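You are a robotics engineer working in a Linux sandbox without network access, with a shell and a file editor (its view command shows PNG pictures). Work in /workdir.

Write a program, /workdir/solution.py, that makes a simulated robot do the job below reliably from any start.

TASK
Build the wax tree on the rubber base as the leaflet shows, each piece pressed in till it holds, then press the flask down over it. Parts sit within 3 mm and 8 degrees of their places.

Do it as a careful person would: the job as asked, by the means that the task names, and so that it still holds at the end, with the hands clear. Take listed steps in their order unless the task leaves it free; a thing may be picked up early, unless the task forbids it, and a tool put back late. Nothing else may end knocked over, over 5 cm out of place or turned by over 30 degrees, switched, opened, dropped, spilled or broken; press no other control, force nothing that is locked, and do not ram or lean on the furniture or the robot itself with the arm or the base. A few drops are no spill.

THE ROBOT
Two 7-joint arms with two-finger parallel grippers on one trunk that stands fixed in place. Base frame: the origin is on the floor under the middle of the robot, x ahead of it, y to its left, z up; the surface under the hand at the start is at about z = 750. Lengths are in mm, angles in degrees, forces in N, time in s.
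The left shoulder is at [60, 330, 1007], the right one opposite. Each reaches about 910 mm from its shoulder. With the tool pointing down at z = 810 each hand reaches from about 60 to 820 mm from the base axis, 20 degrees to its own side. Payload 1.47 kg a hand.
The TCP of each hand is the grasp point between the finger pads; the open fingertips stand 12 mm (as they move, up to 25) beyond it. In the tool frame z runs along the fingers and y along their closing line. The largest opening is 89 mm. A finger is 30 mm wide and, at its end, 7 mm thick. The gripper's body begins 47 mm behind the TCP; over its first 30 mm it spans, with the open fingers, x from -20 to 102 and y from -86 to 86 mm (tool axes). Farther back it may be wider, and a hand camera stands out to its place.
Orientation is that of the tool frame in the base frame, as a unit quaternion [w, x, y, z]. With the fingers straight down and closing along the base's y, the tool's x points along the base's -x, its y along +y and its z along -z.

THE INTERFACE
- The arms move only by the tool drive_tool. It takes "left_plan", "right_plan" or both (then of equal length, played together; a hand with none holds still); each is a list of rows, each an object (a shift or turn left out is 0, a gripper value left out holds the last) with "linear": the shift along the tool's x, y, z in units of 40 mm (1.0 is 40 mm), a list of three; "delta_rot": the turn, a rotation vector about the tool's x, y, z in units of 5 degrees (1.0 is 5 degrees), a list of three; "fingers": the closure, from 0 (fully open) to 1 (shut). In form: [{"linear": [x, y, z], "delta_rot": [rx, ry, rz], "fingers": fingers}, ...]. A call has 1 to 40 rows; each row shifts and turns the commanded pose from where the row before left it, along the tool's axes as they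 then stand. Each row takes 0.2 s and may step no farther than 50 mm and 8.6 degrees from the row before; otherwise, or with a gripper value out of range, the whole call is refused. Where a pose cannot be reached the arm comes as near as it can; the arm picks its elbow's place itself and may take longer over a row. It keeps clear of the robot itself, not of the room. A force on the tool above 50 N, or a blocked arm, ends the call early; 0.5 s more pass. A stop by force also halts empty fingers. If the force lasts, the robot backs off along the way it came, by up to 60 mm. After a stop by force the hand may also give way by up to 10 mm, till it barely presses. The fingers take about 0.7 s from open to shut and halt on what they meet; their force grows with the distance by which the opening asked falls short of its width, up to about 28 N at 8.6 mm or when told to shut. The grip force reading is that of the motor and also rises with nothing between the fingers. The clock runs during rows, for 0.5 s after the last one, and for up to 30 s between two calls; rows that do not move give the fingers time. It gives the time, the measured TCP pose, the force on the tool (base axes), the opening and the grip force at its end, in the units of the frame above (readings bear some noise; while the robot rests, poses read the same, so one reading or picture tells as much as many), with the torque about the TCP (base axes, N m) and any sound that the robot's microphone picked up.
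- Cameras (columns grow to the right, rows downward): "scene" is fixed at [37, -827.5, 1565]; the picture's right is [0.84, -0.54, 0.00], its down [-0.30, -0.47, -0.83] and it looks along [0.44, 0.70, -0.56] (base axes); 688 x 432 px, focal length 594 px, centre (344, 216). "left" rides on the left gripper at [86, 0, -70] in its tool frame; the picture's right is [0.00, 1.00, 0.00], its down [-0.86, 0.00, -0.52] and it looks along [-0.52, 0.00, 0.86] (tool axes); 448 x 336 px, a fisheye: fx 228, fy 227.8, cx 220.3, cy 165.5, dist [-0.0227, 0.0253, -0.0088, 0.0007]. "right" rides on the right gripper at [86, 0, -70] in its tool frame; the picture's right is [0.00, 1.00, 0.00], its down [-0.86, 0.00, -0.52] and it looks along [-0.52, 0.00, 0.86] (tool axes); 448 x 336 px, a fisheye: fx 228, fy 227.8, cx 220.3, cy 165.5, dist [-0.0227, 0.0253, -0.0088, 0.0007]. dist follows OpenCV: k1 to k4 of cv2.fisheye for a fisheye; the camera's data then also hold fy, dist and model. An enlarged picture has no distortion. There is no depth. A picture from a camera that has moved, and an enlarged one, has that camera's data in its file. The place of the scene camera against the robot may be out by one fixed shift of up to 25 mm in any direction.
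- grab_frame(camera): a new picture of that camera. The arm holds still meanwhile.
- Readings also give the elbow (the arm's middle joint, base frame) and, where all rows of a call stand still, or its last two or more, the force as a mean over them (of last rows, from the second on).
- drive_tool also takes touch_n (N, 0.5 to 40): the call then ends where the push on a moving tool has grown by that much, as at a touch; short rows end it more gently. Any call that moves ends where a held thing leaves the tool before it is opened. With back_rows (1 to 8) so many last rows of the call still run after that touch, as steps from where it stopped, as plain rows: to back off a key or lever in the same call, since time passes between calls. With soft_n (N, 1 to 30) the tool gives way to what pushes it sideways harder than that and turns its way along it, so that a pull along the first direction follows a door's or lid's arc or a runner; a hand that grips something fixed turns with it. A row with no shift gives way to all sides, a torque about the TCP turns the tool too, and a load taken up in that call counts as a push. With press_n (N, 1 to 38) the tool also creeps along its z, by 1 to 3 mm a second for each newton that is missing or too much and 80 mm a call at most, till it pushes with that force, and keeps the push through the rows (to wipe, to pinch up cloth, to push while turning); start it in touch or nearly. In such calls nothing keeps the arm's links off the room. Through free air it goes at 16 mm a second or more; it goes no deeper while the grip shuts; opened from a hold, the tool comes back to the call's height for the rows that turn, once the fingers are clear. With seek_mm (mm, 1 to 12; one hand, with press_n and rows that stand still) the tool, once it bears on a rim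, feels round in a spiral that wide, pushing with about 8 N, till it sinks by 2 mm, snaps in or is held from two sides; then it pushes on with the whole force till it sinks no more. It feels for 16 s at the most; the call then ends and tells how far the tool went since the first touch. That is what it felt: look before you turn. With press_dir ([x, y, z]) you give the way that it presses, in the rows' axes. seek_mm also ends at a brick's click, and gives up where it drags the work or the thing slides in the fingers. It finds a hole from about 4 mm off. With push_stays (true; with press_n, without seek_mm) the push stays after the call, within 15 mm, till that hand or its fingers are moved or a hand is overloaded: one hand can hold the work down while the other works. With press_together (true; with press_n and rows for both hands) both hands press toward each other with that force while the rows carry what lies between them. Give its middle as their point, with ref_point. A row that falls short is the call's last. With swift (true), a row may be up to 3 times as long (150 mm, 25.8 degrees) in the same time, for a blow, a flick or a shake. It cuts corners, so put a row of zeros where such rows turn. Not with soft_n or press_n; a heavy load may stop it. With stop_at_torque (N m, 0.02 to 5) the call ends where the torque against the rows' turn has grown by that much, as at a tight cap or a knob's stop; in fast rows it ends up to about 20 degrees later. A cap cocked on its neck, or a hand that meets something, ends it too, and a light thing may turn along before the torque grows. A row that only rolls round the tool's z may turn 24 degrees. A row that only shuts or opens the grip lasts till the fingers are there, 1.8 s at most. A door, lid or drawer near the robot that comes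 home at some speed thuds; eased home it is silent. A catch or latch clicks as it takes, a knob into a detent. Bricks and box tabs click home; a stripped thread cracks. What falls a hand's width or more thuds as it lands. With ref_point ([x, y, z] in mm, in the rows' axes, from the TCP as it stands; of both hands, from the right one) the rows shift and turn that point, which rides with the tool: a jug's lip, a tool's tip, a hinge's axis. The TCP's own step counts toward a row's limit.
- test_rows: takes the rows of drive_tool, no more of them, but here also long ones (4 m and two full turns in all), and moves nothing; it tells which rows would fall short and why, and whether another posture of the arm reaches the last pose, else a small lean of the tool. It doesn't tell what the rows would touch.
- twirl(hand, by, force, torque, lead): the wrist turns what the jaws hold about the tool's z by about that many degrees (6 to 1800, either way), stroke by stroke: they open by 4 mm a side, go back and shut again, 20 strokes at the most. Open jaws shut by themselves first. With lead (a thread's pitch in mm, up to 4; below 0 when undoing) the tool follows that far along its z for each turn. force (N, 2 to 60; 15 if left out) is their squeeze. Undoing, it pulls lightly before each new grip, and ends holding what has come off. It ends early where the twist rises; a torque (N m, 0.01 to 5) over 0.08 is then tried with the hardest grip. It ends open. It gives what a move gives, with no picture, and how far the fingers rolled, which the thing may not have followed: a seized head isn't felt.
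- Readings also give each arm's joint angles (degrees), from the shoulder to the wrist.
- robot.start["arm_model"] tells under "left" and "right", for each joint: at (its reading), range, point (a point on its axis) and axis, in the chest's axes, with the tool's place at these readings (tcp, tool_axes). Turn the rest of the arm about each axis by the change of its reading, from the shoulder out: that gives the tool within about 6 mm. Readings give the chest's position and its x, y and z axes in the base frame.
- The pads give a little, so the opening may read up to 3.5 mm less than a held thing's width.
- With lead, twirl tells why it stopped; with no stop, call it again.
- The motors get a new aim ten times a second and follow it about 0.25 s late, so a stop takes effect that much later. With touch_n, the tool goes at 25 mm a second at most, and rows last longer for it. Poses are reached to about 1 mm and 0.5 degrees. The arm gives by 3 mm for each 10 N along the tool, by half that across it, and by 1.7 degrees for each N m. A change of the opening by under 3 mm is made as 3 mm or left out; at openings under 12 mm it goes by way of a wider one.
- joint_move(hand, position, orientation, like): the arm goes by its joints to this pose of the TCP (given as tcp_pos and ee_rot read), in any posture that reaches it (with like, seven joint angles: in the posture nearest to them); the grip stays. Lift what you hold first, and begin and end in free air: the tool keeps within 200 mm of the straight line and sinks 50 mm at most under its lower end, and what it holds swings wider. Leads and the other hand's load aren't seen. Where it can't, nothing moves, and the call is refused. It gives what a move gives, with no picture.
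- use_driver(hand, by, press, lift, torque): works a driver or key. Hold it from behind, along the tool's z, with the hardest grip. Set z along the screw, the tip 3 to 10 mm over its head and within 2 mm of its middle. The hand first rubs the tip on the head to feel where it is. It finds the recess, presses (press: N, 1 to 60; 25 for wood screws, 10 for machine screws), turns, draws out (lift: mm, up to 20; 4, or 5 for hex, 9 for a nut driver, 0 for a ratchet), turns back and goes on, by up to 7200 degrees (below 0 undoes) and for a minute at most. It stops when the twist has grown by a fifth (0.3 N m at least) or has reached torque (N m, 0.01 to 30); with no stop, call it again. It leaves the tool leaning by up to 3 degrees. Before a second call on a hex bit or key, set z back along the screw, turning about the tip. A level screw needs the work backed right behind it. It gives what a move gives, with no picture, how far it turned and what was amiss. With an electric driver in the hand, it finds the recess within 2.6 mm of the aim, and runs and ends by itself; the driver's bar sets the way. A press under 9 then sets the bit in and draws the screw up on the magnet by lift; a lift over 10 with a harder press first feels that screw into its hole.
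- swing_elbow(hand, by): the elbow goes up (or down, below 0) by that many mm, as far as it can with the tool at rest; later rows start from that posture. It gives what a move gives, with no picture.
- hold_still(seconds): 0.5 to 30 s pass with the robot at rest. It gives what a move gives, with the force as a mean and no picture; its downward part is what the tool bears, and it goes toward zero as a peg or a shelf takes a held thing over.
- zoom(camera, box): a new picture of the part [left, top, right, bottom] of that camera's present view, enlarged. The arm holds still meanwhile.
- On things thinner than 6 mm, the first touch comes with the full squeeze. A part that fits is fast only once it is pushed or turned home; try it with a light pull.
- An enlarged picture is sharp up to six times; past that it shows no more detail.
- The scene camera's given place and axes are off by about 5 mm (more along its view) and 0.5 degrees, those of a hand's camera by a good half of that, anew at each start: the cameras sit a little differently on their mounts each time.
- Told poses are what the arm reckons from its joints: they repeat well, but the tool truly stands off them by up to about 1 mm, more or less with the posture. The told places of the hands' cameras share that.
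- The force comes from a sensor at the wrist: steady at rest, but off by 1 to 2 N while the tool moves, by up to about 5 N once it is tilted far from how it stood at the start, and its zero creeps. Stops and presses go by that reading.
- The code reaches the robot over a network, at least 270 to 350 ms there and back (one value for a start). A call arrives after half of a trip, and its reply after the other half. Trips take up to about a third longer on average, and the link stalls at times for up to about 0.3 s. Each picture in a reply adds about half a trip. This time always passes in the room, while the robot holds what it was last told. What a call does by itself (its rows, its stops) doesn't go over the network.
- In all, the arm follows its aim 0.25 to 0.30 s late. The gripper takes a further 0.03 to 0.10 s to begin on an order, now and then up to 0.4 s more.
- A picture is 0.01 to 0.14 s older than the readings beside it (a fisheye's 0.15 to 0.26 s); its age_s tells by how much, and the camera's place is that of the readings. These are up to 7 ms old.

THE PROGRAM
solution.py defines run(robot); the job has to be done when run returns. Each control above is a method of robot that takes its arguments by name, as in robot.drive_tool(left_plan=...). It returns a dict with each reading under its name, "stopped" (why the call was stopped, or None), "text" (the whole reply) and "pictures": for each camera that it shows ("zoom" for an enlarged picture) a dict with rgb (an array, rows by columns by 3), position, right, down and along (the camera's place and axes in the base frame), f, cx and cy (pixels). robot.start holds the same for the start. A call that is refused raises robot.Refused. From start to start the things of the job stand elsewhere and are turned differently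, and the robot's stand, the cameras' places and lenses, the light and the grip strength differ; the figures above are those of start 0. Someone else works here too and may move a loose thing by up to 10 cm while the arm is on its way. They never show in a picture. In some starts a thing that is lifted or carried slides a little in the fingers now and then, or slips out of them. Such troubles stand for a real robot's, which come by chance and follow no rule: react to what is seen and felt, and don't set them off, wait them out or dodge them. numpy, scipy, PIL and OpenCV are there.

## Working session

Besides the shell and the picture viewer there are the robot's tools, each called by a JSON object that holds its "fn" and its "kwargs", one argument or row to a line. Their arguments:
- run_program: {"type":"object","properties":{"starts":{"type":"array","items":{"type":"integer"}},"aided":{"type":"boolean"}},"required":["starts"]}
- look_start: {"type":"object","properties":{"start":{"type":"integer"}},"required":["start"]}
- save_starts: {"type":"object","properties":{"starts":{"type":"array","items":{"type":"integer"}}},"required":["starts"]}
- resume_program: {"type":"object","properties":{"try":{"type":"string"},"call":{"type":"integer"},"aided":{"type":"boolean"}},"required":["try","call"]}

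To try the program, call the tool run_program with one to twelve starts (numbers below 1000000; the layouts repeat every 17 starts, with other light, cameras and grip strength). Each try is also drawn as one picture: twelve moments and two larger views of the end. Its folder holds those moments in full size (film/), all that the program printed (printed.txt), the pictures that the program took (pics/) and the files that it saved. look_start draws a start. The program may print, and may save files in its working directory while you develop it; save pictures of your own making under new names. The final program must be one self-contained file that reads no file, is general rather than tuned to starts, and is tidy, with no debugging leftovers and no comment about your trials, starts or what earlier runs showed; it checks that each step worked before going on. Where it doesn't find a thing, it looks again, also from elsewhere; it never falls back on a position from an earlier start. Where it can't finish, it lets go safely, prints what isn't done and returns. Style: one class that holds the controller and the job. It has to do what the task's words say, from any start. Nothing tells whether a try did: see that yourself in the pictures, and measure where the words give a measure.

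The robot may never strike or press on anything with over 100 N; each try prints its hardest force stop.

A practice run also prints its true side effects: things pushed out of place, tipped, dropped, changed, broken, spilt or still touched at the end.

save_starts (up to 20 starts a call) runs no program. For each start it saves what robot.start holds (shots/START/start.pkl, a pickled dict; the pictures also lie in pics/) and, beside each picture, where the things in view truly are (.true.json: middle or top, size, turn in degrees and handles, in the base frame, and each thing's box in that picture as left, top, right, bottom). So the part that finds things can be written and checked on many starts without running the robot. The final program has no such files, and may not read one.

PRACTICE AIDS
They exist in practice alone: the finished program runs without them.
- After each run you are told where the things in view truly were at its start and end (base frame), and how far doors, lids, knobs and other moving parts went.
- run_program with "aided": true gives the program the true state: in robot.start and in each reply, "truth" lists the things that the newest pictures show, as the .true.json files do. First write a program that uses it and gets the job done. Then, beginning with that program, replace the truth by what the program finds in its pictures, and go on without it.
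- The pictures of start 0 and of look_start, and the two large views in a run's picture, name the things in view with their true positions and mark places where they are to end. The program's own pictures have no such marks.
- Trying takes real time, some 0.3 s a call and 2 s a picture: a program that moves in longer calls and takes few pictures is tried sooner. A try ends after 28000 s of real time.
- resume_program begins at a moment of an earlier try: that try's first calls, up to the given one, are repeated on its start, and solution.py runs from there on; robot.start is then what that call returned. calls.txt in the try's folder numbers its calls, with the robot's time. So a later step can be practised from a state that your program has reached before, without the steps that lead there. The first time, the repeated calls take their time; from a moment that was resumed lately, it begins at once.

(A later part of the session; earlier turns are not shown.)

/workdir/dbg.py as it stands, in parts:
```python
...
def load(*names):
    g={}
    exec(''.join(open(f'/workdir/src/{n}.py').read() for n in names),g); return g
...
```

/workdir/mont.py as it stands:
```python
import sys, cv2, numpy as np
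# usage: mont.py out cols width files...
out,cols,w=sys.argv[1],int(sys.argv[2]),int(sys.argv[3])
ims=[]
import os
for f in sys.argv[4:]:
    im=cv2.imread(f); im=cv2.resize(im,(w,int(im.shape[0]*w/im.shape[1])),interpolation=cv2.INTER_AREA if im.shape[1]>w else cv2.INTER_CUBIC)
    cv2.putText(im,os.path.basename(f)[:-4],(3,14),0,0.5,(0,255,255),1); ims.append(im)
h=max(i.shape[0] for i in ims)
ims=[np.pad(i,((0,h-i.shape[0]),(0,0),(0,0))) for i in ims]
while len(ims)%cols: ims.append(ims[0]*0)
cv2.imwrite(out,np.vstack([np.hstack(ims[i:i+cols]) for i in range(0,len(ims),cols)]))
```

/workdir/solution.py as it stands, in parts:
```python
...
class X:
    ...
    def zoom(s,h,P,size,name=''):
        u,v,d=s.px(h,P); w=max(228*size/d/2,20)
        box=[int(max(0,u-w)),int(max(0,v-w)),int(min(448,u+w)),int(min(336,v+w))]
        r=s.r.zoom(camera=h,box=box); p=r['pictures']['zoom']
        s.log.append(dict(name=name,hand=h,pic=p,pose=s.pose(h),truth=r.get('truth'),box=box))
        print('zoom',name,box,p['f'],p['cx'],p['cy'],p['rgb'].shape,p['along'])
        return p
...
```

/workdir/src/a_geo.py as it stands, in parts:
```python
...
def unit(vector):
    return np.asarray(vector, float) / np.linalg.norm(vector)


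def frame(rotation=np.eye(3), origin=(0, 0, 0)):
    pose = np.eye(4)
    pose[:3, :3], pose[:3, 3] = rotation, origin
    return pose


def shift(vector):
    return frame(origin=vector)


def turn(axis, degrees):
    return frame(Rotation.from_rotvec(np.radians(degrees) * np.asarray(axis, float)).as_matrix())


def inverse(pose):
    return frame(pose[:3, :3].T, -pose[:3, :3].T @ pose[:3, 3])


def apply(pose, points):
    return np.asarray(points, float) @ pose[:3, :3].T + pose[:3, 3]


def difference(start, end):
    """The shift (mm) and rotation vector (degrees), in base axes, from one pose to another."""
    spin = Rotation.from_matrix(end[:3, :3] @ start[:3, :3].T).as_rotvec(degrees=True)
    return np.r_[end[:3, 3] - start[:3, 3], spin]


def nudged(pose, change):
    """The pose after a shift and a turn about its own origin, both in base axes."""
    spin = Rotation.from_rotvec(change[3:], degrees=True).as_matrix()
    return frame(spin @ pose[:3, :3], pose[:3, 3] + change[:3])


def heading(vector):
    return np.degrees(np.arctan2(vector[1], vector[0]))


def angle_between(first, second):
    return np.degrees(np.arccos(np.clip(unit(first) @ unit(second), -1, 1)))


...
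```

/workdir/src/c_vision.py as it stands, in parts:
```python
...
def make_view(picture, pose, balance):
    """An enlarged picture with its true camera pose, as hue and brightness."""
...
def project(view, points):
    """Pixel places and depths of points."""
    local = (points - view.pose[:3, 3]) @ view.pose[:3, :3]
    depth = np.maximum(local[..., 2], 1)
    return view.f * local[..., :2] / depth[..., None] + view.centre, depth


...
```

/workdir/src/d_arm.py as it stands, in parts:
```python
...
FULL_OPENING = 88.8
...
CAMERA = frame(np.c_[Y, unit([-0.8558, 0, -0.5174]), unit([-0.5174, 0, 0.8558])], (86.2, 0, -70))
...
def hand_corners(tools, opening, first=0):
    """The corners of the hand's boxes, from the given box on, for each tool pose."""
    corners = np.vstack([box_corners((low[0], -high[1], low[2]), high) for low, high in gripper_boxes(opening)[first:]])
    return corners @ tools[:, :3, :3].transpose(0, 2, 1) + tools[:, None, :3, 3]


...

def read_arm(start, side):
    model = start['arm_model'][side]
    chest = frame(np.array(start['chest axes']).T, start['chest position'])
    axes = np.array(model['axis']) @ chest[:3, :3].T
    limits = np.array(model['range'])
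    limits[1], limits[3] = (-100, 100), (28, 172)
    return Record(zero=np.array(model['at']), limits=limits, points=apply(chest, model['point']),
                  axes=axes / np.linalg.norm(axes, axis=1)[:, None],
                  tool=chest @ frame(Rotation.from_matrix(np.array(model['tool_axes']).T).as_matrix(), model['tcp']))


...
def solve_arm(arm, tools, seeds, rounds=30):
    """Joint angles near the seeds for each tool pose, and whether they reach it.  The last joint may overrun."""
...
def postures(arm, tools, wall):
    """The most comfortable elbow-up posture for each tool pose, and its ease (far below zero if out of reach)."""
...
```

```bash
cd /workdir
mkdir -p dev
cat > src/e1_control.py <<'E'
# ---------------------------------------------------------------- the controller and the job

CRUISE_HEIGHT = TABLE + 205


class WaxTreeBuilder:
    """Drives both arms, keeps track of what lies on the table, and does the job."""

    def __init__(self, robot):
        self.robot = robot
        self.hands = [Record(name=name, side=side, arm=read_arm(robot.start, name), mount=np.eye(4),
                             balance=np.ones(3), load=None, parked=False) for name, side in (('left', 1), ('right', -1))]
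        self.wall = 510.0
        self.front = 620.0
        self.read(robot.start)

    # ------------------------------------------------------------ moving

    def read(self, reply):
        for hand in self.hands:
            if f'{hand.name}_tcp_pos' in reply:
                rotation = Rotation.from_quat(np.roll(reply[f'{hand.name}_ee_rot'], -1)).as_matrix()
                hand.pose = frame(rotation, reply[f'{hand.name}_tcp_pos'])
                hand.joints = np.array(reply[f'{hand.name}_joint angles'])
                hand.opening = reply[f'{hand.name}_opening']
                hand.force = np.array(reply[f'{hand.name}_contact_force'])
        return reply

    def drive(self, hand, rows, **options):
        return self.read(self.robot.drive_tool(**{f'{hand.name}_plan': rows}, **options))

    def glide(self, hand, *targets, step=35.0, **options):
        """Moves the tool along straight lines; tells whether it went all the way."""
        rows, pose = [], hand.pose
        for target in targets:
            change = difference(pose, target)
            count = int(max(np.linalg.norm(change[:3]) / step, np.linalg.norm(change[3:]) / 7)) + 1
            for _ in range(count):
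                along, about = (change / count).reshape(2, 3) @ pose[:3, :3]
                rows.append({'linear': (along / 40).tolist(), 'delta_rot': (about / 5).tolist()})
                pose = nudged(pose, change / count)
        rows.append({'linear': [0, 0, 0]})
        return not any(self.drive(hand, rows[first:first + 40], **options)['stopped'] for first in range(0, len(rows), 40))

    def set_opening(self, hand, opening):
        self.drive(hand, [{'fingers': float(np.clip(1 - opening / FULL_OPENING, 0, 1))}])

    def gate(self, hand, pose):
        """A pose in free air over the given one, drawn in from the leaflet, the wall and the end of the reach."""
        points = hand_corners(pose[None], hand.opening)[0]
        if hand.load:
            points = np.vstack([points, apply(pose @ hand.load.grip, hand.load.shape.points)])
        shoulder = hand.arm.points[0]
        outward = (pose[:3, 3] - 250 * pose[:3, 2] - shoulder) * [1, 1, 0]
        spot = pose[:3, 3] - unit(outward) * max(np.linalg.norm(outward) - 560, 0)
        spot[2] += max(CRUISE_HEIGHT - points[:, 2].min(), 0)
        return frame(pose[:3, :3], np.minimum(spot, [self.front, self.wall - 140, np.inf]))

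    def travel(self, hand, target, joints=None):
        """Goes up, across and down to a pose in the open, and arrives in that posture."""
        if joints is None:
            joints = postures(hand.arm, target[None], self.wall)[0][0]
        leave, enter = self.gate(hand, hand.pose), self.gate(hand, target)
        like = solve_arm(hand.arm, enter[None], [joints])[0][0]
        if np.abs(difference(hand.pose, leave)).max() > 5:
            self.glide(hand, between(hand.pose, leave), leave)
        self.read(self.robot.joint_move(hand=hand.name, position=enter[:3, 3].tolist(), like=like.tolist(),
                                        orientation=np.roll(Rotation.from_matrix(enter[:3, :3]).as_quat(), 1).tolist()))
        hand.parked = False
        return self.glide(hand, between(target, enter), target)

    def park(self, hand):
        if not hand.parked:
            self.travel(hand, frame(np.diag([-1, 1, -1]), (330, hand.side * 370, CRUISE_HEIGHT + 60)) @ turn(Z, 180))
            hand.parked = True

    # ------------------------------------------------------------ looking

    def look(self, hand, spot, size):
        """An enlarged picture, so many mm wide, round a spot."""
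        lens = self.robot.start['pictures'][hand.name]
        local = apply(inverse(hand.pose @ CAMERA), spot)
        outward = np.radians(angle_between(local, Z)) * local[:2] / (np.linalg.norm(local[:2]) + 1e-9)
        half = np.clip(lens['f'] * np.arctan(size / 2 / np.linalg.norm(local)), 28, 160)
        middle = np.clip([lens['cx'], lens['cy']] + lens['f'] * outward, half, lens['rgb'].shape[1::-1] - half)
        box = np.int32(np.r_[middle - half, middle + half]).tolist()
        picture = self.robot.zoom(camera=hand.name, box=box)['pictures']['zoom']
        axes = Rotation.from_matrix(np.c_[picture['right'], picture['down'], picture['along']]).as_matrix()
        told = frame(axes, picture['position'])
        view = make_view(picture, told @ hand.mount, hand.balance)
        view.tool = told @ inverse(CAMERA)
        return view

E
cat >> src/a_geo.py <<'E'
E
python3 - <<'E'
s=open('/workdir/src/a_geo.py').read()
s=s.replace('''def heading(vector):''','''def between(low, high):
    """A pose straight over the low one, on the way up to the high one."""
    return shift(0.5 * (high[2, 3] - low[2, 3]) * Z) @ low


def heading(vector):''')
open('/workdir/src/a_geo.py','w').write(s)
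s=open('/workdir/src/d_arm.py').read()
s=s.replace('''def read_arm(''','''def gaze_pose(eye, azimuth, elevation):
    """The tool pose that puts the hand's camera at a place, upright and looking down by the elevation."""
    return shift(eye) @ turn(Z, azimuth) @ turn(Y, elevation) @ frame(np.c_[-Y, -Z, X]) @ inverse(CAMERA)


def read_arm(''')
open('/workdir/src/d_arm.py','w').write(s)
E
cat > dev/survey0.py <<'E'
import pickle
np.set_printoptions(precision=1,suppress=True,linewidth=170)
def run(robot):
    b=WaxTreeBuilder(robot); L,R=b.hands; log=[]
    t=lambda: robot.hold_still(seconds=0.5)['time_s']
    def shot(h,name,spot,size):
        v=b.look(h,spot,size)
        log.append(dict(name=name,hand=h.name,pic=dict(rgb=v.rgb,f=v.f,cx=v.centre[0]+.5,cy=v.centre[1]+.5),pose=v.pose,tool=v.tool,opening=h.opening,tcp=h.pose))
    for h,spots in ((R,[(420,-160),(680,-160)]),(L,[(420,90),(680,70),(660,340),(420,370)])):
        for k,xy in enumerate(spots):
            T=gaze_pose((*xy,1080),0,90)
            if k==0:
                j,c=postures(h.arm,T[None],510); print(h.name,j,c)
                b.travel(h,T)
                b.set_opening(h,20)
                shot(h,'fingers',apply(h.pose,[0,0,12]),70)
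                b.set_opening(h,88.8)
            else: b.glide(h,T)
            print(h.name,difference(T,h.pose),h.joints)
            shot(h,'survey',np.array([xy[0],xy[1],750]),600)
        if h is R:
            T=frame(np.diag([-1,1,-1]),(330,-370,1015))@turn(Z,180)
            print('park',postures(h.arm,T[None],510))
            b.park(h)
    pickle.dump(log,open('log.pkl','wb'))
E
cat > mk.sh <<'E'
#!/bin/bash
# ./mk.sh [dev file]  -> solution.py
cd /workdir; cat src/*.py "$@" > solution.py
E
./mk.sh dev/survey0.py; python3 -c "import solution"
```

```text
(no output)
```

{"fn": "run_program", "kwargs": {
  "starts": [0],
  "aided": true
}}

```text
start 0: the program ran to its end; ended at 41 s after 23 calls; force stops 0; side effects: none; picture: runs/008_start0/film.png
truly, at the start (base frame, mm): rubber sprue base middle [449.0, 167.0, 762.0], turned -129.0 degrees; wax stem middle [558.0, 143.0, 756.0], turned -123.0 degrees; red wax tier middle [628.0, 396.0, 792.0], turned -129.0 degrees; wax band middle [435.0, 24.0, 772.0], turned -90.0 degrees; wax band middle [475.0, -24.0, 772.0], turned -90.0 degrees; wax band middle [515.0, 24.0, 772.0], turned -90.0 degrees; wax band middle [555.0, -24.0, 772.0], turned -90.0 degrees; wax band middle [595.0, 24.0, 772.0], turned -90.0 degrees; yellow wax tier middle [668.0, 202.0, 773.0], turned -43.0 degrees; wax signet middle [691.0, 112.0, 753.0], turned -30.0 degrees; wax signet middle [378.0, 341.0, 753.0], turned 105.0 degrees; wax signet middle [695.0, 44.0, 753.0], turned 95.0 degrees; wax signet middle [397.0, -51.0, 753.0], turned -148.0 degrees; wax signet middle [577.0, 215.0, 753.0], turned 152.0 degrees; wax dome middle [511.0, -55.0, 754.0], turned -112.0 degrees; perforated flask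 middle [614.0, -151.0, 794.0], turned 53.0 degrees
truly, at the end (base frame, mm): rubber sprue base middle [449.0, 167.0, 762.0], turned -129.0 degrees; wax stem middle [558.0, 143.0, 756.0], turned -123.0 degrees; red wax tier middle [628.0, 396.0, 792.0], turned -129.0 degrees; wax band middle [435.0, 24.0, 772.0], turned -90.0 degrees; wax band middle [475.0, -24.0, 772.0], turned -90.0 degrees; wax band middle [515.0, 24.0, 772.0], turned -90.0 degrees; wax band middle [555.0, -24.0, 772.0], turned -90.0 degrees; wax band middle [595.0, 24.0, 772.0], turned -90.0 degrees; yellow wax tier middle [668.0, 202.0, 773.0], turned -43.0 degrees; wax signet middle [691.0, 112.0, 753.0], turned -30.0 degrees; wax signet middle [378.0, 341.0, 753.0], turned 105.0 degrees; wax signet middle [695.0, 44.0, 753.0], turned 95.0 degrees; wax signet middle [397.0, -51.0, 753.0], turned -148.0 degrees; wax signet middle [577.0, 215.0, 753.0], turned 152.0 degrees; wax dome middle [511.0, -55.0, 754.0], turned -112.0 degrees; perforated flask middle [614.0, -151.0, 794.0], turned 53.0 degrees
right [[ 85.9 -53.3 -40.9 154.6 -65.3  65.2  80.4]] [15.3]
right [-0.9  0.1 -0.7 -0.2  0.1 -0.2] [ 81.3 -50.3 -38.  155.1 -62.4  61.6  78.9]
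right [0.8 0.4 1.4 0.1 0.1 0. ] [ 130.6  -29.3 -103.2  112.2  -61.1   43.5   58.3]
park (array([[-57.5, -52.8,  33.9, 142.4,  26.5,  85.6, -37.5]]), array([23.8]))
left [[ 40.4 -28.    4.  150.5 -32.   38.6  66.4]] [20.8]
left [-0.2 -0.5  0.9  0.  -0.2 -0.1] [ 38.1 -28.1   6.4 150.6 -30.4  38.1  65.2]
left [-0.   1.5 -2.3  0.1  0.2  0.4] [ 27.1  15.2  -0.5 107.2 -25.9  32.2  45.9]
left [ 0.9  0.7 -0.7 -0.3  0.4 -0.3] [  6.4   0.5  -7.6 127.8   3.   20.9  -3.9]
left [-0.  -1.3 -1.2  0.  -0.5  0.4] [  0.1 -56.4 -10.5 170.   -8.   34.7  -2.6]
```

```bash
cd /workdir; cat runs/008_start0/calls.txt; python3 mont.py v/a.png 4 448 runs/008_start0/pics/*zoom.png
```

```text
1 5.3 s joint_move
2 6.7 s drive_tool
3 8.3 s drive_tool
4 8.6 s zoom
5 10.4 s drive_tool
6 10.7 s zoom
7 13.4 s drive_tool
8 13.7 s zoom
9 15.3 s drive_tool
10 19.8 s joint_move
11 21.2 s drive_tool
12 26.5 s joint_move
13 27.9 s drive_tool
14 29.5 s drive_tool
15 29.8 s zoom
16 31.5 s drive_tool
17 31.8 s zoom
18 34.6 s drive_tool
19 34.9 s zoom
20 37.6 s drive_tool
21 37.9 s zoom
22 40.4 s drive_tool
23 40.7 s zoom
```

View /workdir/v/a.png

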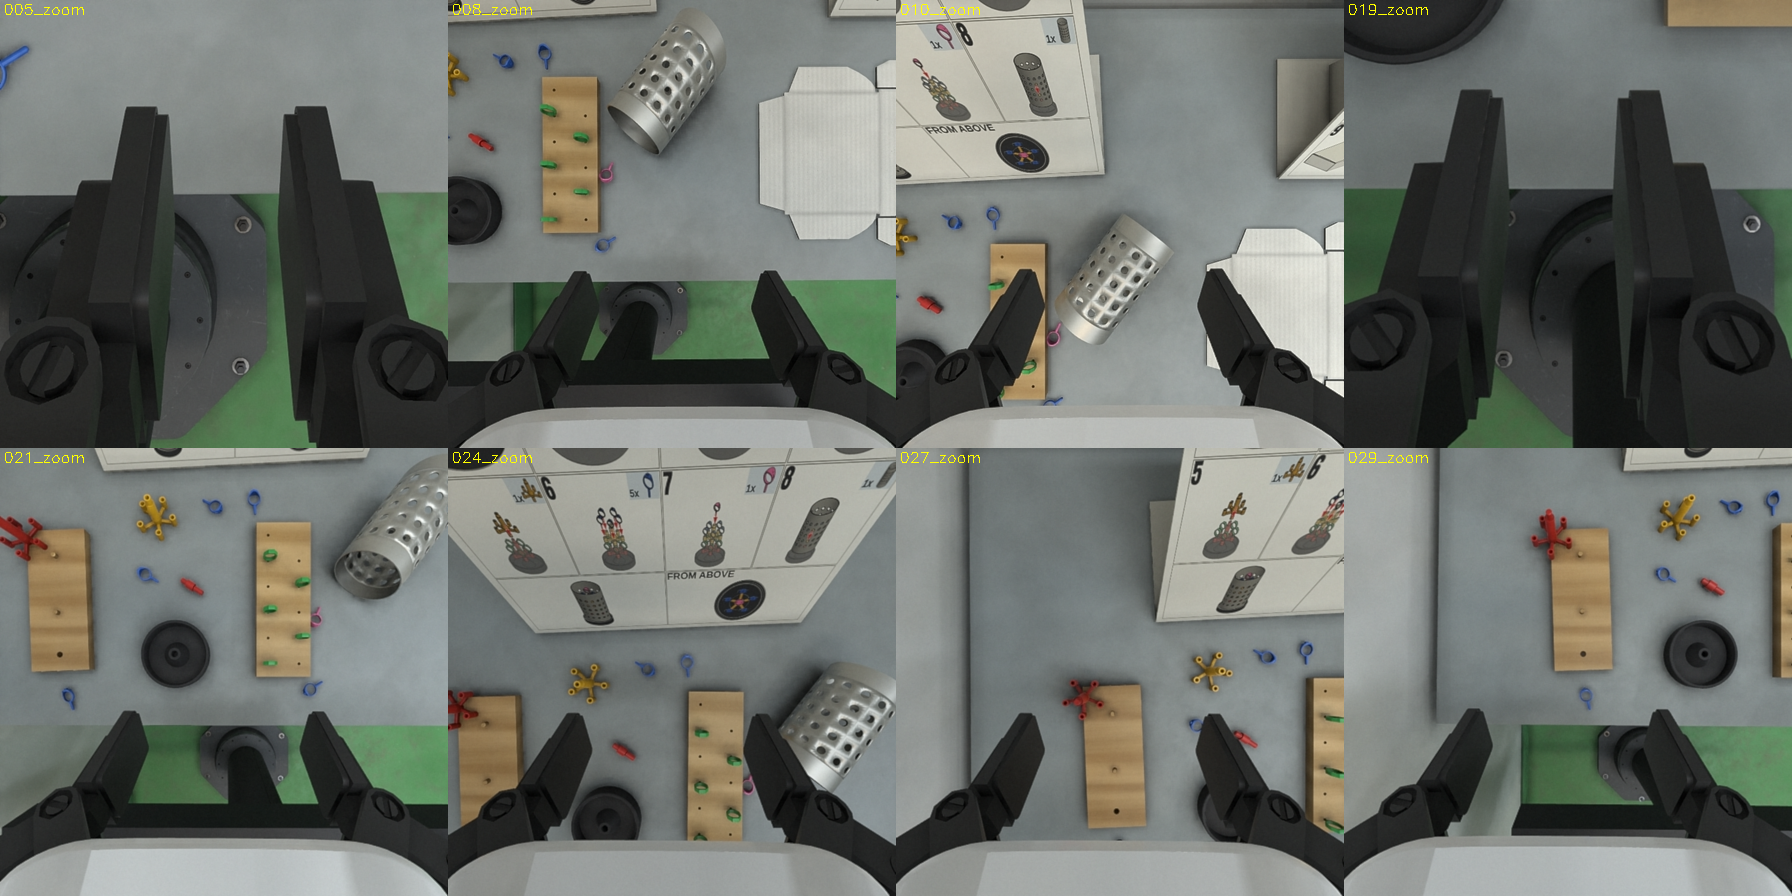

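```bash
cd /workdir; cat > dev/survey0.py <<'E'
import pickle
np.set_printoptions(precision=1,suppress=True,linewidth=170)
def run(robot):
    b=WaxTreeBuilder(robot); L,R=b.hands; log=[]; truth=[]; done=[]
    z0=robot.zoom
    def zoom(**k):
        r=z0(**k); truth[:]=r.get('truth') or []; return r
    robot.zoom=zoom
    def shot(h,name,spot,size):
        v=b.look(h,spot,size)
        log.append(dict(name=name,hand=h.name,pic=dict(rgb=v.rgb,f=v.f,cx=v.centre[0]+.5,cy=v.centre[1]+.5),pose=v.pose,tool=v.tool,opening=h.opening,tcp=h.pose,truth=list(truth)))
        return v
    for h,spots in ((R,[(450,-180,105),(620,-180,87)]),(L,[(450,90,105),(620,90,87),(620,360,87),(450,360,105)])):
        for k,(x,y,e) in enumerate(spots):
            T=gaze_pose((x,y,1080),0,e)
            if k==0: b.travel(h,T)
            else: b.glide(h,T)
            if k==1:
                b.set_opening(h,20)
                shot(h,'fingers',apply(h.pose,[0,0,12]),70)
                b.set_opening(h,88.8)
            v=shot(h,'survey',apply(T@CAMERA,[0,0,300]),600)
            for t in list(truth):
                c=np.array(t['centre']); p=project(v,c)[0]
                if [t['name'],t['centre']] in done or not(40<p[0]<408 and 20<p[1]<290): continue
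                if t['name']=='wax band' and sum(d[0]=='wax band' for d in done)>=2: continue
                if 'wax' in t['name'] or 'flask' in t['name'] or 'base' in t['name']:
                    done.append([t['name'],t['centre']]); shot(h,t['name'],c,max(t['size'])*1.5+20)
        if h is R: b.park(h)
    pickle.dump(log,open('log.pkl','wb'))
E
./mk.sh dev/survey0.py
```

```text
(no output)
```

{"fn": "run_program", "kwargs": {
  "starts": [0,1,2,3,4,5,6,7,8],
  "aided": true
}}

```text
start 0: the program ran to its end; ended at 41 s after 35 calls; force stops 0; side effects: none; picture: runs/009_start0/film.png
truly, at the start (base frame, mm): rubber sprue base middle [449.0, 167.0, 762.0], turned -129.0 degrees; wax stem middle [558.0, 143.0, 756.0], turned -123.0 degrees; red wax tier middle [628.0, 396.0, 792.0], turned -129.0 degrees; wax band middle [435.0, 24.0, 772.0], turned -90.0 degrees; wax band middle [475.0, -24.0, 772.0], turned -90.0 degrees; wax band middle [515.0, 24.0, 772.0], turned -90.0 degrees; wax band middle [555.0, -24.0, 772.0], turned -90.0 degrees; wax band middle [595.0, 24.0, 772.0], turned -90.0 degrees; yellow wax tier middle [668.0, 202.0, 773.0], turned -43.0 degrees; wax signet middle [691.0, 112.0, 753.0], turned -30.0 degrees; wax signet middle [378.0, 341.0, 753.0], turned 105.0 degrees; wax signet middle [695.0, 44.0, 753.0], turned 95.0 degrees; wax signet middle [397.0, -51.0, 753.0], turned -148.0 degrees; wax signet middle [577.0, 215.0, 753.0], turned 152.0 degrees; wax dome middle [511.0, -55.0, 754.0], turned -112.0 degrees; perforated flask middle [614.0, -151.0, 794.0], turned 53.0 degrees
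truly, at the end (base frame, mm): rubber sprue base middle [449.0, 167.0, 762.0], turned -129.0 degrees; wax stem middle [558.0, 143.0, 756.0], turned -123.0 degrees; red wax tier middle [628.0, 396.0, 792.0], turned -129.0 degrees; wax band middle [435.0, 24.0, 772.0], turned -90.0 degrees; wax band middle [475.0, -24.0, 772.0], turned -90.0 degrees; wax band middle [515.0, 24.0, 772.0], turned -90.0 degrees; wax band middle [555.0, -24.0, 772.0], turned -90.0 degrees; wax band middle [595.0, 24.0, 772.0], turned -90.0 degrees; yellow wax tier middle [668.0, 202.0, 773.0], turned -43.0 degrees; wax signet middle [378.0, 341.0, 753.0], turned 105.0 degrees; wax signet middle [695.0, 44.0, 753.0], turned 95.0 degrees; wax signet middle [397.0, -51.0, 753.0], turned -148.0 degrees; wax signet middle [577.0, 215.0, 753.0], turned 152.0 degrees; wax dome middle [511.0, -55.0, 754.0], turned -112.0 degrees; perforated flask middle [614.0, -151.0, 794.0], turned 53.0 degrees; tier board middle [534.0, 352.0, 760.0], turned -88.0 degrees

start 1: the program ran to its end; ended at 45 s after 35 calls; force stops 0; side effects: none; picture: runs/009_start1/film.png
truly, at the start (base frame, mm): rubber sprue base middle [613.0, 169.0, 762.0], turned -175.0 degrees; wax stem middle [457.0, 144.0, 756.0], turned 16.0 degrees; red wax tier middle [544.0, 441.0, 785.0], turned -12.0 degrees; wax band middle [485.0, 24.0, 772.0], turned -90.0 degrees; wax band middle [525.0, -24.0, 772.0], turned -90.0 degrees; wax band middle [565.0, 24.0, 772.0], turned -90.0 degrees; wax band middle [605.0, -24.0, 772.0], turned -90.0 degrees; wax band middle [645.0, 24.0, 772.0], turned -90.0 degrees; yellow wax tier middle [691.0, 422.0, 773.0], turned -85.0 degrees; wax signet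 middle [542.0, -68.0, 753.0], turned 125.0 degrees; wax signet middle [420.0, 0.0, 753.0], turned 148.0 degrees; wax signet middle [622.0, 81.0, 753.0], turned -172.0 degrees; wax signet middle [501.0, -143.0, 753.0], turned -3.0 degrees; wax signet middle [595.0, -178.0, 753.0], turned 14.0 degrees; wax dome middle [510.0, 147.0, 754.0], turned -5.0 degrees; perforated flask middle [674.0, -183.0, 794.0], turned -179.0 degrees
truly, at the end (base frame, mm): rubber sprue base middle [613.0, 169.0, 762.0], turned -175.0 degrees; wax stem middle [457.0, 144.0, 756.0], turned 16.0 degrees; red wax tier middle [544.0, 441.0, 785.0], turned -12.0 degrees; wax band middle [485.0, 24.0, 772.0], turned -90.0 degrees; wax band middle [525.0, -24.0, 772.0], turned -90.0 degrees; wax band middle [565.0, 24.0, 772.0], turned -90.0 degrees; wax band middle [605.0, -24.0, 772.0], turned -90.0 degrees; wax band middle [645.0, 24.0, 772.0], turned -90.0 degrees; yellow wax tier middle [691.0, 422.0, 773.0], turned -85.0 degrees; wax signet middle [542.0, -68.0, 753.0], turned 125.0 degrees; wax signet middle [420.0, 0.0, 753.0], turned 148.0 degrees; wax signet middle [622.0, 81.0, 753.0], turned -172.0 degrees; wax signet middle [501.0, -143.0, 753.0], turned -3.0 degrees; wax signet middle [595.0, -178.0, 753.0], turned 14.0 degrees; wax dome middle [510.0, 147.0, 754.0], turned -5.0 degrees; perforated flask middle [674.0, -183.0, 794.0], turned -179.0 degrees

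start 2: the program ran to its end; ended at 44 s after 35 calls; force stops 0; side effects: none; picture: runs/009_start2/film.png
truly, at the start (base frame, mm): rubber sprue base middle [749.0, 256.0, 762.0], turned 171.0 degrees; wax stem middle [608.0, 224.0, 756.0], turned -63.0 degrees; red wax tier middle [565.0, 505.0, 778.0], turned -116.0 degrees; wax band middle [535.0, 124.0, 772.0], turned -90.0 degrees; wax band middle [575.0, 76.0, 772.0], turned -90.0 degrees; wax band middle [615.0, 124.0, 772.0], turned -90.0 degrees; wax band middle [655.0, 76.0, 772.0], turned -90.0 degrees; wax band middle [695.0, 124.0, 772.0], turned -90.0 degrees; yellow wax tier middle [621.0, 400.0, 787.0], turned 151.0 degrees; wax signet middle [613.0, -10.0, 753.0], turned -133.0 degrees; wax signet middle [538.0, 268.0, 753.0], turned 53.0 degrees; wax signet middle [486.0, 72.0, 753.0], turned 125.0 degrees; wax signet middle [493.0, -12.0, 753.0], turned -159.0 degrees; wax signet middle [563.0, 200.0, 753.0], turned 164.0 degrees; wax dome middle [552.0, -29.0, 754.0], turned 12.0 degrees; perforated flask middle [819.0, -90.0, 794.0], turned -133.0 degrees
truly, at the end (base frame, mm): rubber sprue base middle [749.0, 256.0, 762.0], turned 171.0 degrees; wax stem middle [608.0, 224.0, 756.0], turned -63.0 degrees; red wax tier middle [565.0, 505.0, 778.0], turned -116.0 degrees; wax band middle [535.0, 124.0, 772.0], turned -90.0 degrees; wax band middle [575.0, 76.0, 772.0], turned -90.0 degrees; wax band middle [615.0, 124.0, 772.0], turned -90.0 degrees; wax band middle [655.0, 76.0, 772.0], turned -90.0 degrees; wax band middle [695.0, 124.0, 772.0], turned -90.0 degrees; yellow wax tier middle [621.0, 400.0, 787.0], turned 151.0 degrees; wax signet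 middle [613.0, -10.0, 753.0], turned -133.0 degrees; wax signet middle [538.0, 268.0, 753.0], turned 53.0 degrees; wax signet middle [486.0, 72.0, 753.0], turned 125.0 degrees; wax signet middle [493.0, -12.0, 753.0], turned -159.0 degrees; wax signet middle [563.0, 200.0, 753.0], turned 164.0 degrees; wax dome middle [552.0, -29.0, 754.0], turned 12.0 degrees; perforated flask middle [819.0, -90.0, 794.0], turned -133.0 degrees

start 3: the program ran to its end; ended at 42 s after 35 calls; force stops 0; side effects: none; picture: runs/009_start3/film.png
truly, at the start (base frame, mm): rubber sprue base middle [655.0, 166.0, 762.0], turned -7.0 degrees; wax stem middle [627.0, 263.0, 756.0], turned -87.0 degrees; red wax tier middle [456.0, 454.0, 778.0], turned -132.0 degrees; wax band middle [435.0, 74.0, 772.0], turned -90.0 degrees; wax band middle [475.0, 26.0, 772.0], turned -90.0 degrees; wax band middle [515.0, 74.0, 772.0], turned -90.0 degrees; wax band middle [555.0, 26.0, 772.0], turned -90.0 degrees; wax band middle [595.0, 74.0, 772.0], turned -90.0 degrees; yellow wax tier middle [475.0, 275.0, 773.0], turned -91.0 degrees; wax signet middle [380.0, -58.0, 753.0], turned 74.0 degrees; wax signet middle [699.0, -199.0, 753.0], turned 83.0 degrees; wax signet middle [384.0, 187.0, 753.0], turned -139.0 degrees; wax signet middle [515.0, -27.0, 753.0], turned 111.0 degrees; wax signet middle [672.0, 0.0, 753.0], turned -35.0 degrees; wax dome middle [694.0, 316.0, 754.0], turned 32.0 degrees; perforated flask middle [633.0, -89.0, 794.0], turned 146.0 degrees
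truly, at the end (base frame, mm): rubber sprue base middle [655.0, 166.0, 762.0], turned -7.0 degrees; wax stem middle [627.0, 263.0, 756.0], turned -87.0 degrees; red wax tier middle [456.0, 454.0, 778.0], turned -132.0 degrees; wax band middle [435.0, 74.0, 772.0], turned -90.0 degrees; wax band middle [475.0, 26.0, 772.0], turned -90.0 degrees; wax band middle [515.0, 74.0, 772.0], turned -90.0 degrees; wax band middle [555.0, 26.0, 772.0], turned -90.0 degrees; wax band middle [595.0, 74.0, 772.0], turned -90.0 degrees; yellow wax tier middle [475.0, 275.0, 773.0], turned -91.0 degrees; wax signet middle [380.0, -58.0, 753.0], turned 74.0 degrees; wax signet middle [699.0, -199.0, 753.0], turned 83.0 degrees; wax signet middle [384.0, 187.0, 753.0], turned -139.0 degrees; wax signet middle [515.0, -27.0, 753.0], turned 111.0 degrees; wax signet middle [672.0, 0.0, 753.0], turned -35.0 degrees; wax dome middle [694.0, 316.0, 754.0], turned 32.0 degrees; perforated flask middle [633.0, -89.0, 794.0], turned 146.0 degrees

start 4: the program ran to its end; ended at 43 s after 35 calls; force stops 0; side effects: none; picture: runs/009_start4/film.png
truly, at the start (base frame, mm): rubber sprue base middle [628.0, 33.0, 762.0], turned -95.0 degrees; wax stem middle [429.0, 141.0, 756.0], turned -71.0 degrees; red wax tier middle [416.0, 213.0, 778.0], turned 101.0 degrees; wax band middle [488.0, -70.0, 772.0], turned -95.0 degrees; wax band middle [523.0, -122.0, 772.0], turned -95.0 degrees; wax band middle [568.0, -78.0, 772.0], turned -95.0 degrees; wax band middle [603.0, -129.0, 772.0], turned -95.0 degrees; wax band middle [647.0, -85.0, 772.0], turned -95.0 degrees; yellow wax tier middle [659.0, 360.0, 778.0], turned 12.0 degrees; wax signet middle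 [432.0, 62.0, 753.0], turned -54.0 degrees; wax signet middle [517.0, 113.0, 753.0], turned 95.0 degrees; wax signet middle [537.0, 11.0, 753.0], turned -30.0 degrees; wax signet middle [461.0, -268.0, 753.0], turned -35.0 degrees; wax signet middle [736.0, 98.0, 753.0], turned 84.0 degrees; wax dome middle [473.0, -196.0, 754.0], turned 137.0 degrees; perforated flask middle [650.0, -259.0, 794.0], turned -138.0 degrees
truly, at the end (base frame, mm): rubber sprue base middle [628.0, 33.0, 762.0], turned -95.0 degrees; wax stem middle [429.0, 141.0, 756.0], turned -71.0 degrees; red wax tier middle [416.0, 213.0, 778.0], turned 101.0 degrees; wax band middle [488.0, -70.0, 772.0], turned -95.0 degrees; wax band middle [523.0, -122.0, 772.0], turned -95.0 degrees; wax band middle [568.0, -78.0, 772.0], turned -95.0 degrees; wax band middle [603.0, -129.0, 772.0], turned -95.0 degrees; wax band middle [647.0, -85.0, 772.0], turned -95.0 degrees; yellow wax tier middle [659.0, 360.0, 778.0], turned 12.0 degrees; wax signet middle [432.0, 62.0, 753.0], turned -54.0 degrees; wax signet middle [517.0, 113.0, 753.0], turned 95.0 degrees; wax signet middle [537.0, 11.0, 753.0], turned -30.0 degrees; wax signet middle [461.0, -268.0, 753.0], turned -35.0 degrees; wax signet middle [736.0, 98.0, 753.0], turned 84.0 degrees; wax dome middle [473.0, -196.0, 754.0], turned 137.0 degrees; perforated flask middle [650.0, -259.0, 794.0], turned -138.0 degrees

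start 5: the program ran to its end; ended at 43 s after 35 calls; force stops 0; side effects: none; picture: runs/009_start5/film.png
truly, at the start (base frame, mm): rubber sprue base middle [688.0, 179.0, 762.0], turned -13.0 degrees; wax stem middle [570.0, 157.0, 756.0], turned -30.0 degrees; red wax tier middle [750.0, 386.0, 784.0], turned 158.0 degrees; wax band middle [485.0, 24.0, 772.0], turned -90.0 degrees; wax band middle [525.0, -24.0, 772.0], turned -90.0 degrees; wax band middle [565.0, 24.0, 772.0], turned -90.0 degrees; wax band middle [605.0, -24.0, 772.0], turned -90.0 degrees; wax band middle [645.0, 24.0, 772.0], turned -90.0 degrees; yellow wax tier middle [477.0, 169.0, 773.0], turned 70.0 degrees; wax signet middle [691.0, -189.0, 753.0], turned 60.0 degrees; wax signet middle [445.0, -105.0, 753.0], turned 2.0 degrees; wax signet middle [563.0, 228.0, 753.0], turned 152.0 degrees; wax signet middle [715.0, 67.0, 753.0], turned -72.0 degrees; wax signet middle [563.0, 100.0, 753.0], turned 72.0 degrees; wax dome middle [480.0, 82.0, 754.0], turned 12.0 degrees; perforated flask middle [560.0, -142.0, 794.0], turned -167.0 degrees
truly, at the end (base frame, mm): rubber sprue base middle [688.0, 179.0, 762.0], turned -13.0 degrees; wax stem middle [570.0, 157.0, 756.0], turned -30.0 degrees; red wax tier middle [750.0, 386.0, 784.0], turned 158.0 degrees; wax band middle [485.0, 24.0, 772.0], turned -90.0 degrees; wax band middle [525.0, -24.0, 772.0], turned -90.0 degrees; wax band middle [565.0, 24.0, 772.0], turned -90.0 degrees; wax band middle [605.0, -24.0, 772.0], turned -90.0 degrees; wax band middle [645.0, 24.0, 772.0], turned -90.0 degrees; yellow wax tier middle [477.0, 169.0, 773.0], turned 70.0 degrees; wax signet middle [691.0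, -189.0, 753.0], turned 60.0 degrees; wax signet middle [445.0, -105.0, 753.0], turned 2.0 degrees; wax signet middle [563.0, 228.0, 753.0], turned 152.0 degrees; wax signet middle [715.0, 67.0, 753.0], turned -72.0 degrees; wax signet middle [563.0, 100.0, 753.0], turned 72.0 degrees; wax dome middle [480.0, 82.0, 754.0], turned 12.0 degrees; perforated flask middle [560.0, -142.0, 794.0], turned -167.0 degrees

start 6: the program ran to its end; ended at 42 s after 35 calls; force stops 0; side effects: none; picture: runs/009_start6/film.png
truly, at the start (base frame, mm): rubber sprue base middle [587.0, 128.0, 762.0], turned -172.0 degrees; wax stem middle [546.0, -152.0, 756.0], turned -39.0 degrees; red wax tier middle [613.0, 344.0, 792.0], turned 167.0 degrees; wax band middle [535.0, -26.0, 772.0], turned -90.0 degrees; wax band middle [575.0, -74.0, 772.0], turned -90.0 degrees; wax band middle [615.0, -26.0, 772.0], turned -90.0 degrees; wax band middle [655.0, -74.0, 772.0], turned -90.0 degrees; wax band middle [695.0, -26.0, 772.0], turned -90.0 degrees; yellow wax tier middle [485.0, 265.0, 773.0], turned -92.0 degrees; wax signet middle [558.0, -297.0, 753.0], turned 48.0 degrees; wax signet middle [483.0, 157.0, 753.0], turned 177.0 degrees; wax signet middle [756.0, 111.0, 753.0], turned 62.0 degrees; wax signet middle [705.0, 46.0, 753.0], turned 33.0 degrees; wax signet middle [583.0, 35.0, 753.0], turned 118.0 degrees; wax dome middle [702.0, 125.0, 754.0], turned -1.0 degrees; perforated flask middle [714.0, -164.0, 794.0], turned -98.0 degrees
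truly, at the end (base frame, mm): rubber sprue base middle [587.0, 128.0, 762.0], turned -172.0 degrees; wax stem middle [546.0, -152.0, 756.0], turned -39.0 degrees; red wax tier middle [613.0, 344.0, 792.0], turned 167.0 degrees; wax band middle [535.0, -26.0, 772.0], turned -90.0 degrees; wax band middle [575.0, -74.0, 772.0], turned -90.0 degrees; wax band middle [615.0, -26.0, 772.0], turned -90.0 degrees; wax band middle [655.0, -74.0, 772.0], turned -90.0 degrees; wax band middle [695.0, -26.0, 772.0], turned -90.0 degrees; yellow wax tier middle [485.0, 265.0, 773.0], turned -92.0 degrees; wax signet middle [558.0, -297.0, 753.0], turned 48.0 degrees; wax signet middle [483.0, 157.0, 753.0], turned 177.0 degrees; wax signet middle [756.0, 111.0, 753.0], turned 62.0 degrees; wax signet middle [705.0, 46.0, 753.0], turned 33.0 degrees; wax signet middle [583.0, 35.0, 753.0], turned 118.0 degrees; wax dome middle [702.0, 125.0, 754.0], turned -1.0 degrees; perforated flask middle [714.0, -164.0, 794.0], turned -98.0 degrees

start 7: the program ran to its end; ended at 44 s after 35 calls; force stops 0; side effects: none; picture: runs/009_start7/film.png
truly, at the start (base frame, mm): rubber sprue base middle [598.0, 198.0, 762.0], turned -80.0 degrees; wax stem middle [384.0, 485.0, 756.0], turned -33.0 degrees; red wax tier middle [632.0, 434.0, 792.0], turned 84.0 degrees; wax band middle [400.0, 66.0, 772.0], turned -93.0 degrees; wax band middle [438.0, 16.0, 772.0], turned -93.0 degrees; wax band middle [480.0, 62.0, 772.0], turned -93.0 degrees; wax band middle [518.0, 12.0, 772.0], turned -93.0 degrees; wax band middle [560.0, 58.0, 772.0], turned -93.0 degrees; yellow wax tier middle [413.0, 203.0, 773.0], turned -119.0 degrees; wax signet middle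 [633.0, -41.0, 753.0], turned 70.0 degrees; wax signet middle [510.0, -72.0, 753.0], turned 6.0 degrees; wax signet middle [552.0, -68.0, 753.0], turned -131.0 degrees; wax signet middle [332.0, 14.0, 753.0], turned 174.0 degrees; wax signet middle [518.0, 301.0, 753.0], turned -110.0 degrees; wax dome middle [588.0, -132.0, 754.0], turned 99.0 degrees; perforated flask middle [393.0, -102.0, 794.0], turned -69.0 degrees
truly, at the end (base frame, mm): rubber sprue base middle [598.0, 198.0, 762.0], turned -80.0 degrees; wax stem middle [384.0, 485.0, 756.0], turned -33.0 degrees; red wax tier middle [632.0, 434.0, 792.0], turned 84.0 degrees; wax band middle [400.0, 66.0, 772.0], turned -93.0 degrees; wax band middle [438.0, 16.0, 772.0], turned -93.0 degrees; wax band middle [480.0, 62.0, 772.0], turned -93.0 degrees; wax band middle [518.0, 12.0, 772.0], turned -93.0 degrees; wax band middle [560.0, 58.0, 772.0], turned -93.0 degrees; yellow wax tier middle [413.0, 203.0, 773.0], turned -119.0 degrees; wax signet middle [633.0, -41.0, 753.0], turned 70.0 degrees; wax signet middle [510.0, -72.0, 753.0], turned 6.0 degrees; wax signet middle [552.0, -68.0, 753.0], turned -131.0 degrees; wax signet middle [332.0, 14.0, 753.0], turned 174.0 degrees; wax signet middle [518.0, 301.0, 753.0], turned -110.0 degrees; wax dome middle [588.0, -132.0, 754.0], turned 99.0 degrees; perforated flask middle [393.0, -102.0, 794.0], turned -69.0 degrees

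start 8: the program ran to its end; ended at 44 s after 35 calls; force stops 0; side effects: none; picture: runs/009_start8/film.png
truly, at the start (base frame, mm): rubber sprue base middle [671.0, 95.0, 762.0], turned 27.0 degrees; wax stem middle [434.0, 183.0, 756.0], turned 104.0 degrees; red wax tier middle [515.0, 348.0, 785.0], turned -79.0 degrees; wax band middle [485.0, -26.0, 772.0], turned -90.0 degrees; wax band middle [525.0, -74.0, 772.0], turned -90.0 degrees; wax band middle [565.0, -26.0, 772.0], turned -90.0 degrees; wax band middle [605.0, -74.0, 772.0], turned -90.0 degrees; wax band middle [645.0, -26.0, 772.0], turned -90.0 degrees; yellow wax tier middle [620.0, 289.0, 787.0], turned 9.0 degrees; wax signet middle [782.0, -214.0, 753.0], turned -142.0 degrees; wax signet middle [465.0, 60.0, 753.0], turned -43.0 degrees; wax signet middle [769.0, -105.0, 753.0], turned -101.0 degrees; wax signet middle [567.0, 161.0, 753.0], turned 167.0 degrees; wax signet middle [647.0, -303.0, 753.0], turned 13.0 degrees; wax dome middle [479.0, 121.0, 754.0], turned 154.0 degrees; perforated flask middle [534.0, -254.0, 794.0], turned -97.0 degrees
truly, at the end (base frame, mm): rubber sprue base middle [671.0, 95.0, 762.0], turned 27.0 degrees; wax stem middle [434.0, 183.0, 756.0], turned 104.0 degrees; red wax tier middle [515.0, 348.0, 785.0], turned -79.0 degrees; wax band middle [485.0, -26.0, 772.0], turned -90.0 degrees; wax band middle [525.0, -74.0, 772.0], turned -90.0 degrees; wax band middle [565.0, -26.0, 772.0], turned -90.0 degrees; wax band middle [605.0, -74.0, 772.0], turned -90.0 degrees; wax band middle [645.0, -26.0, 772.0], turned -90.0 degrees; yellow wax tier middle [620.0, 289.0, 787.0], turned 9.0 degrees; wax signet middle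 [782.0, -214.0, 753.0], turned -142.0 degrees; wax signet middle [465.0, 60.0, 753.0], turned -43.0 degrees; wax signet middle [769.0, -105.0, 753.0], turned -101.0 degrees; wax signet middle [567.0, 161.0, 753.0], turned 167.0 degrees; wax signet middle [647.0, -303.0, 753.0], turned 13.0 degrees; wax dome middle [479.0, 121.0, 754.0], turned 154.0 degrees; perforated flask middle [534.0, -254.0, 794.0], turned -97.0 degrees
```

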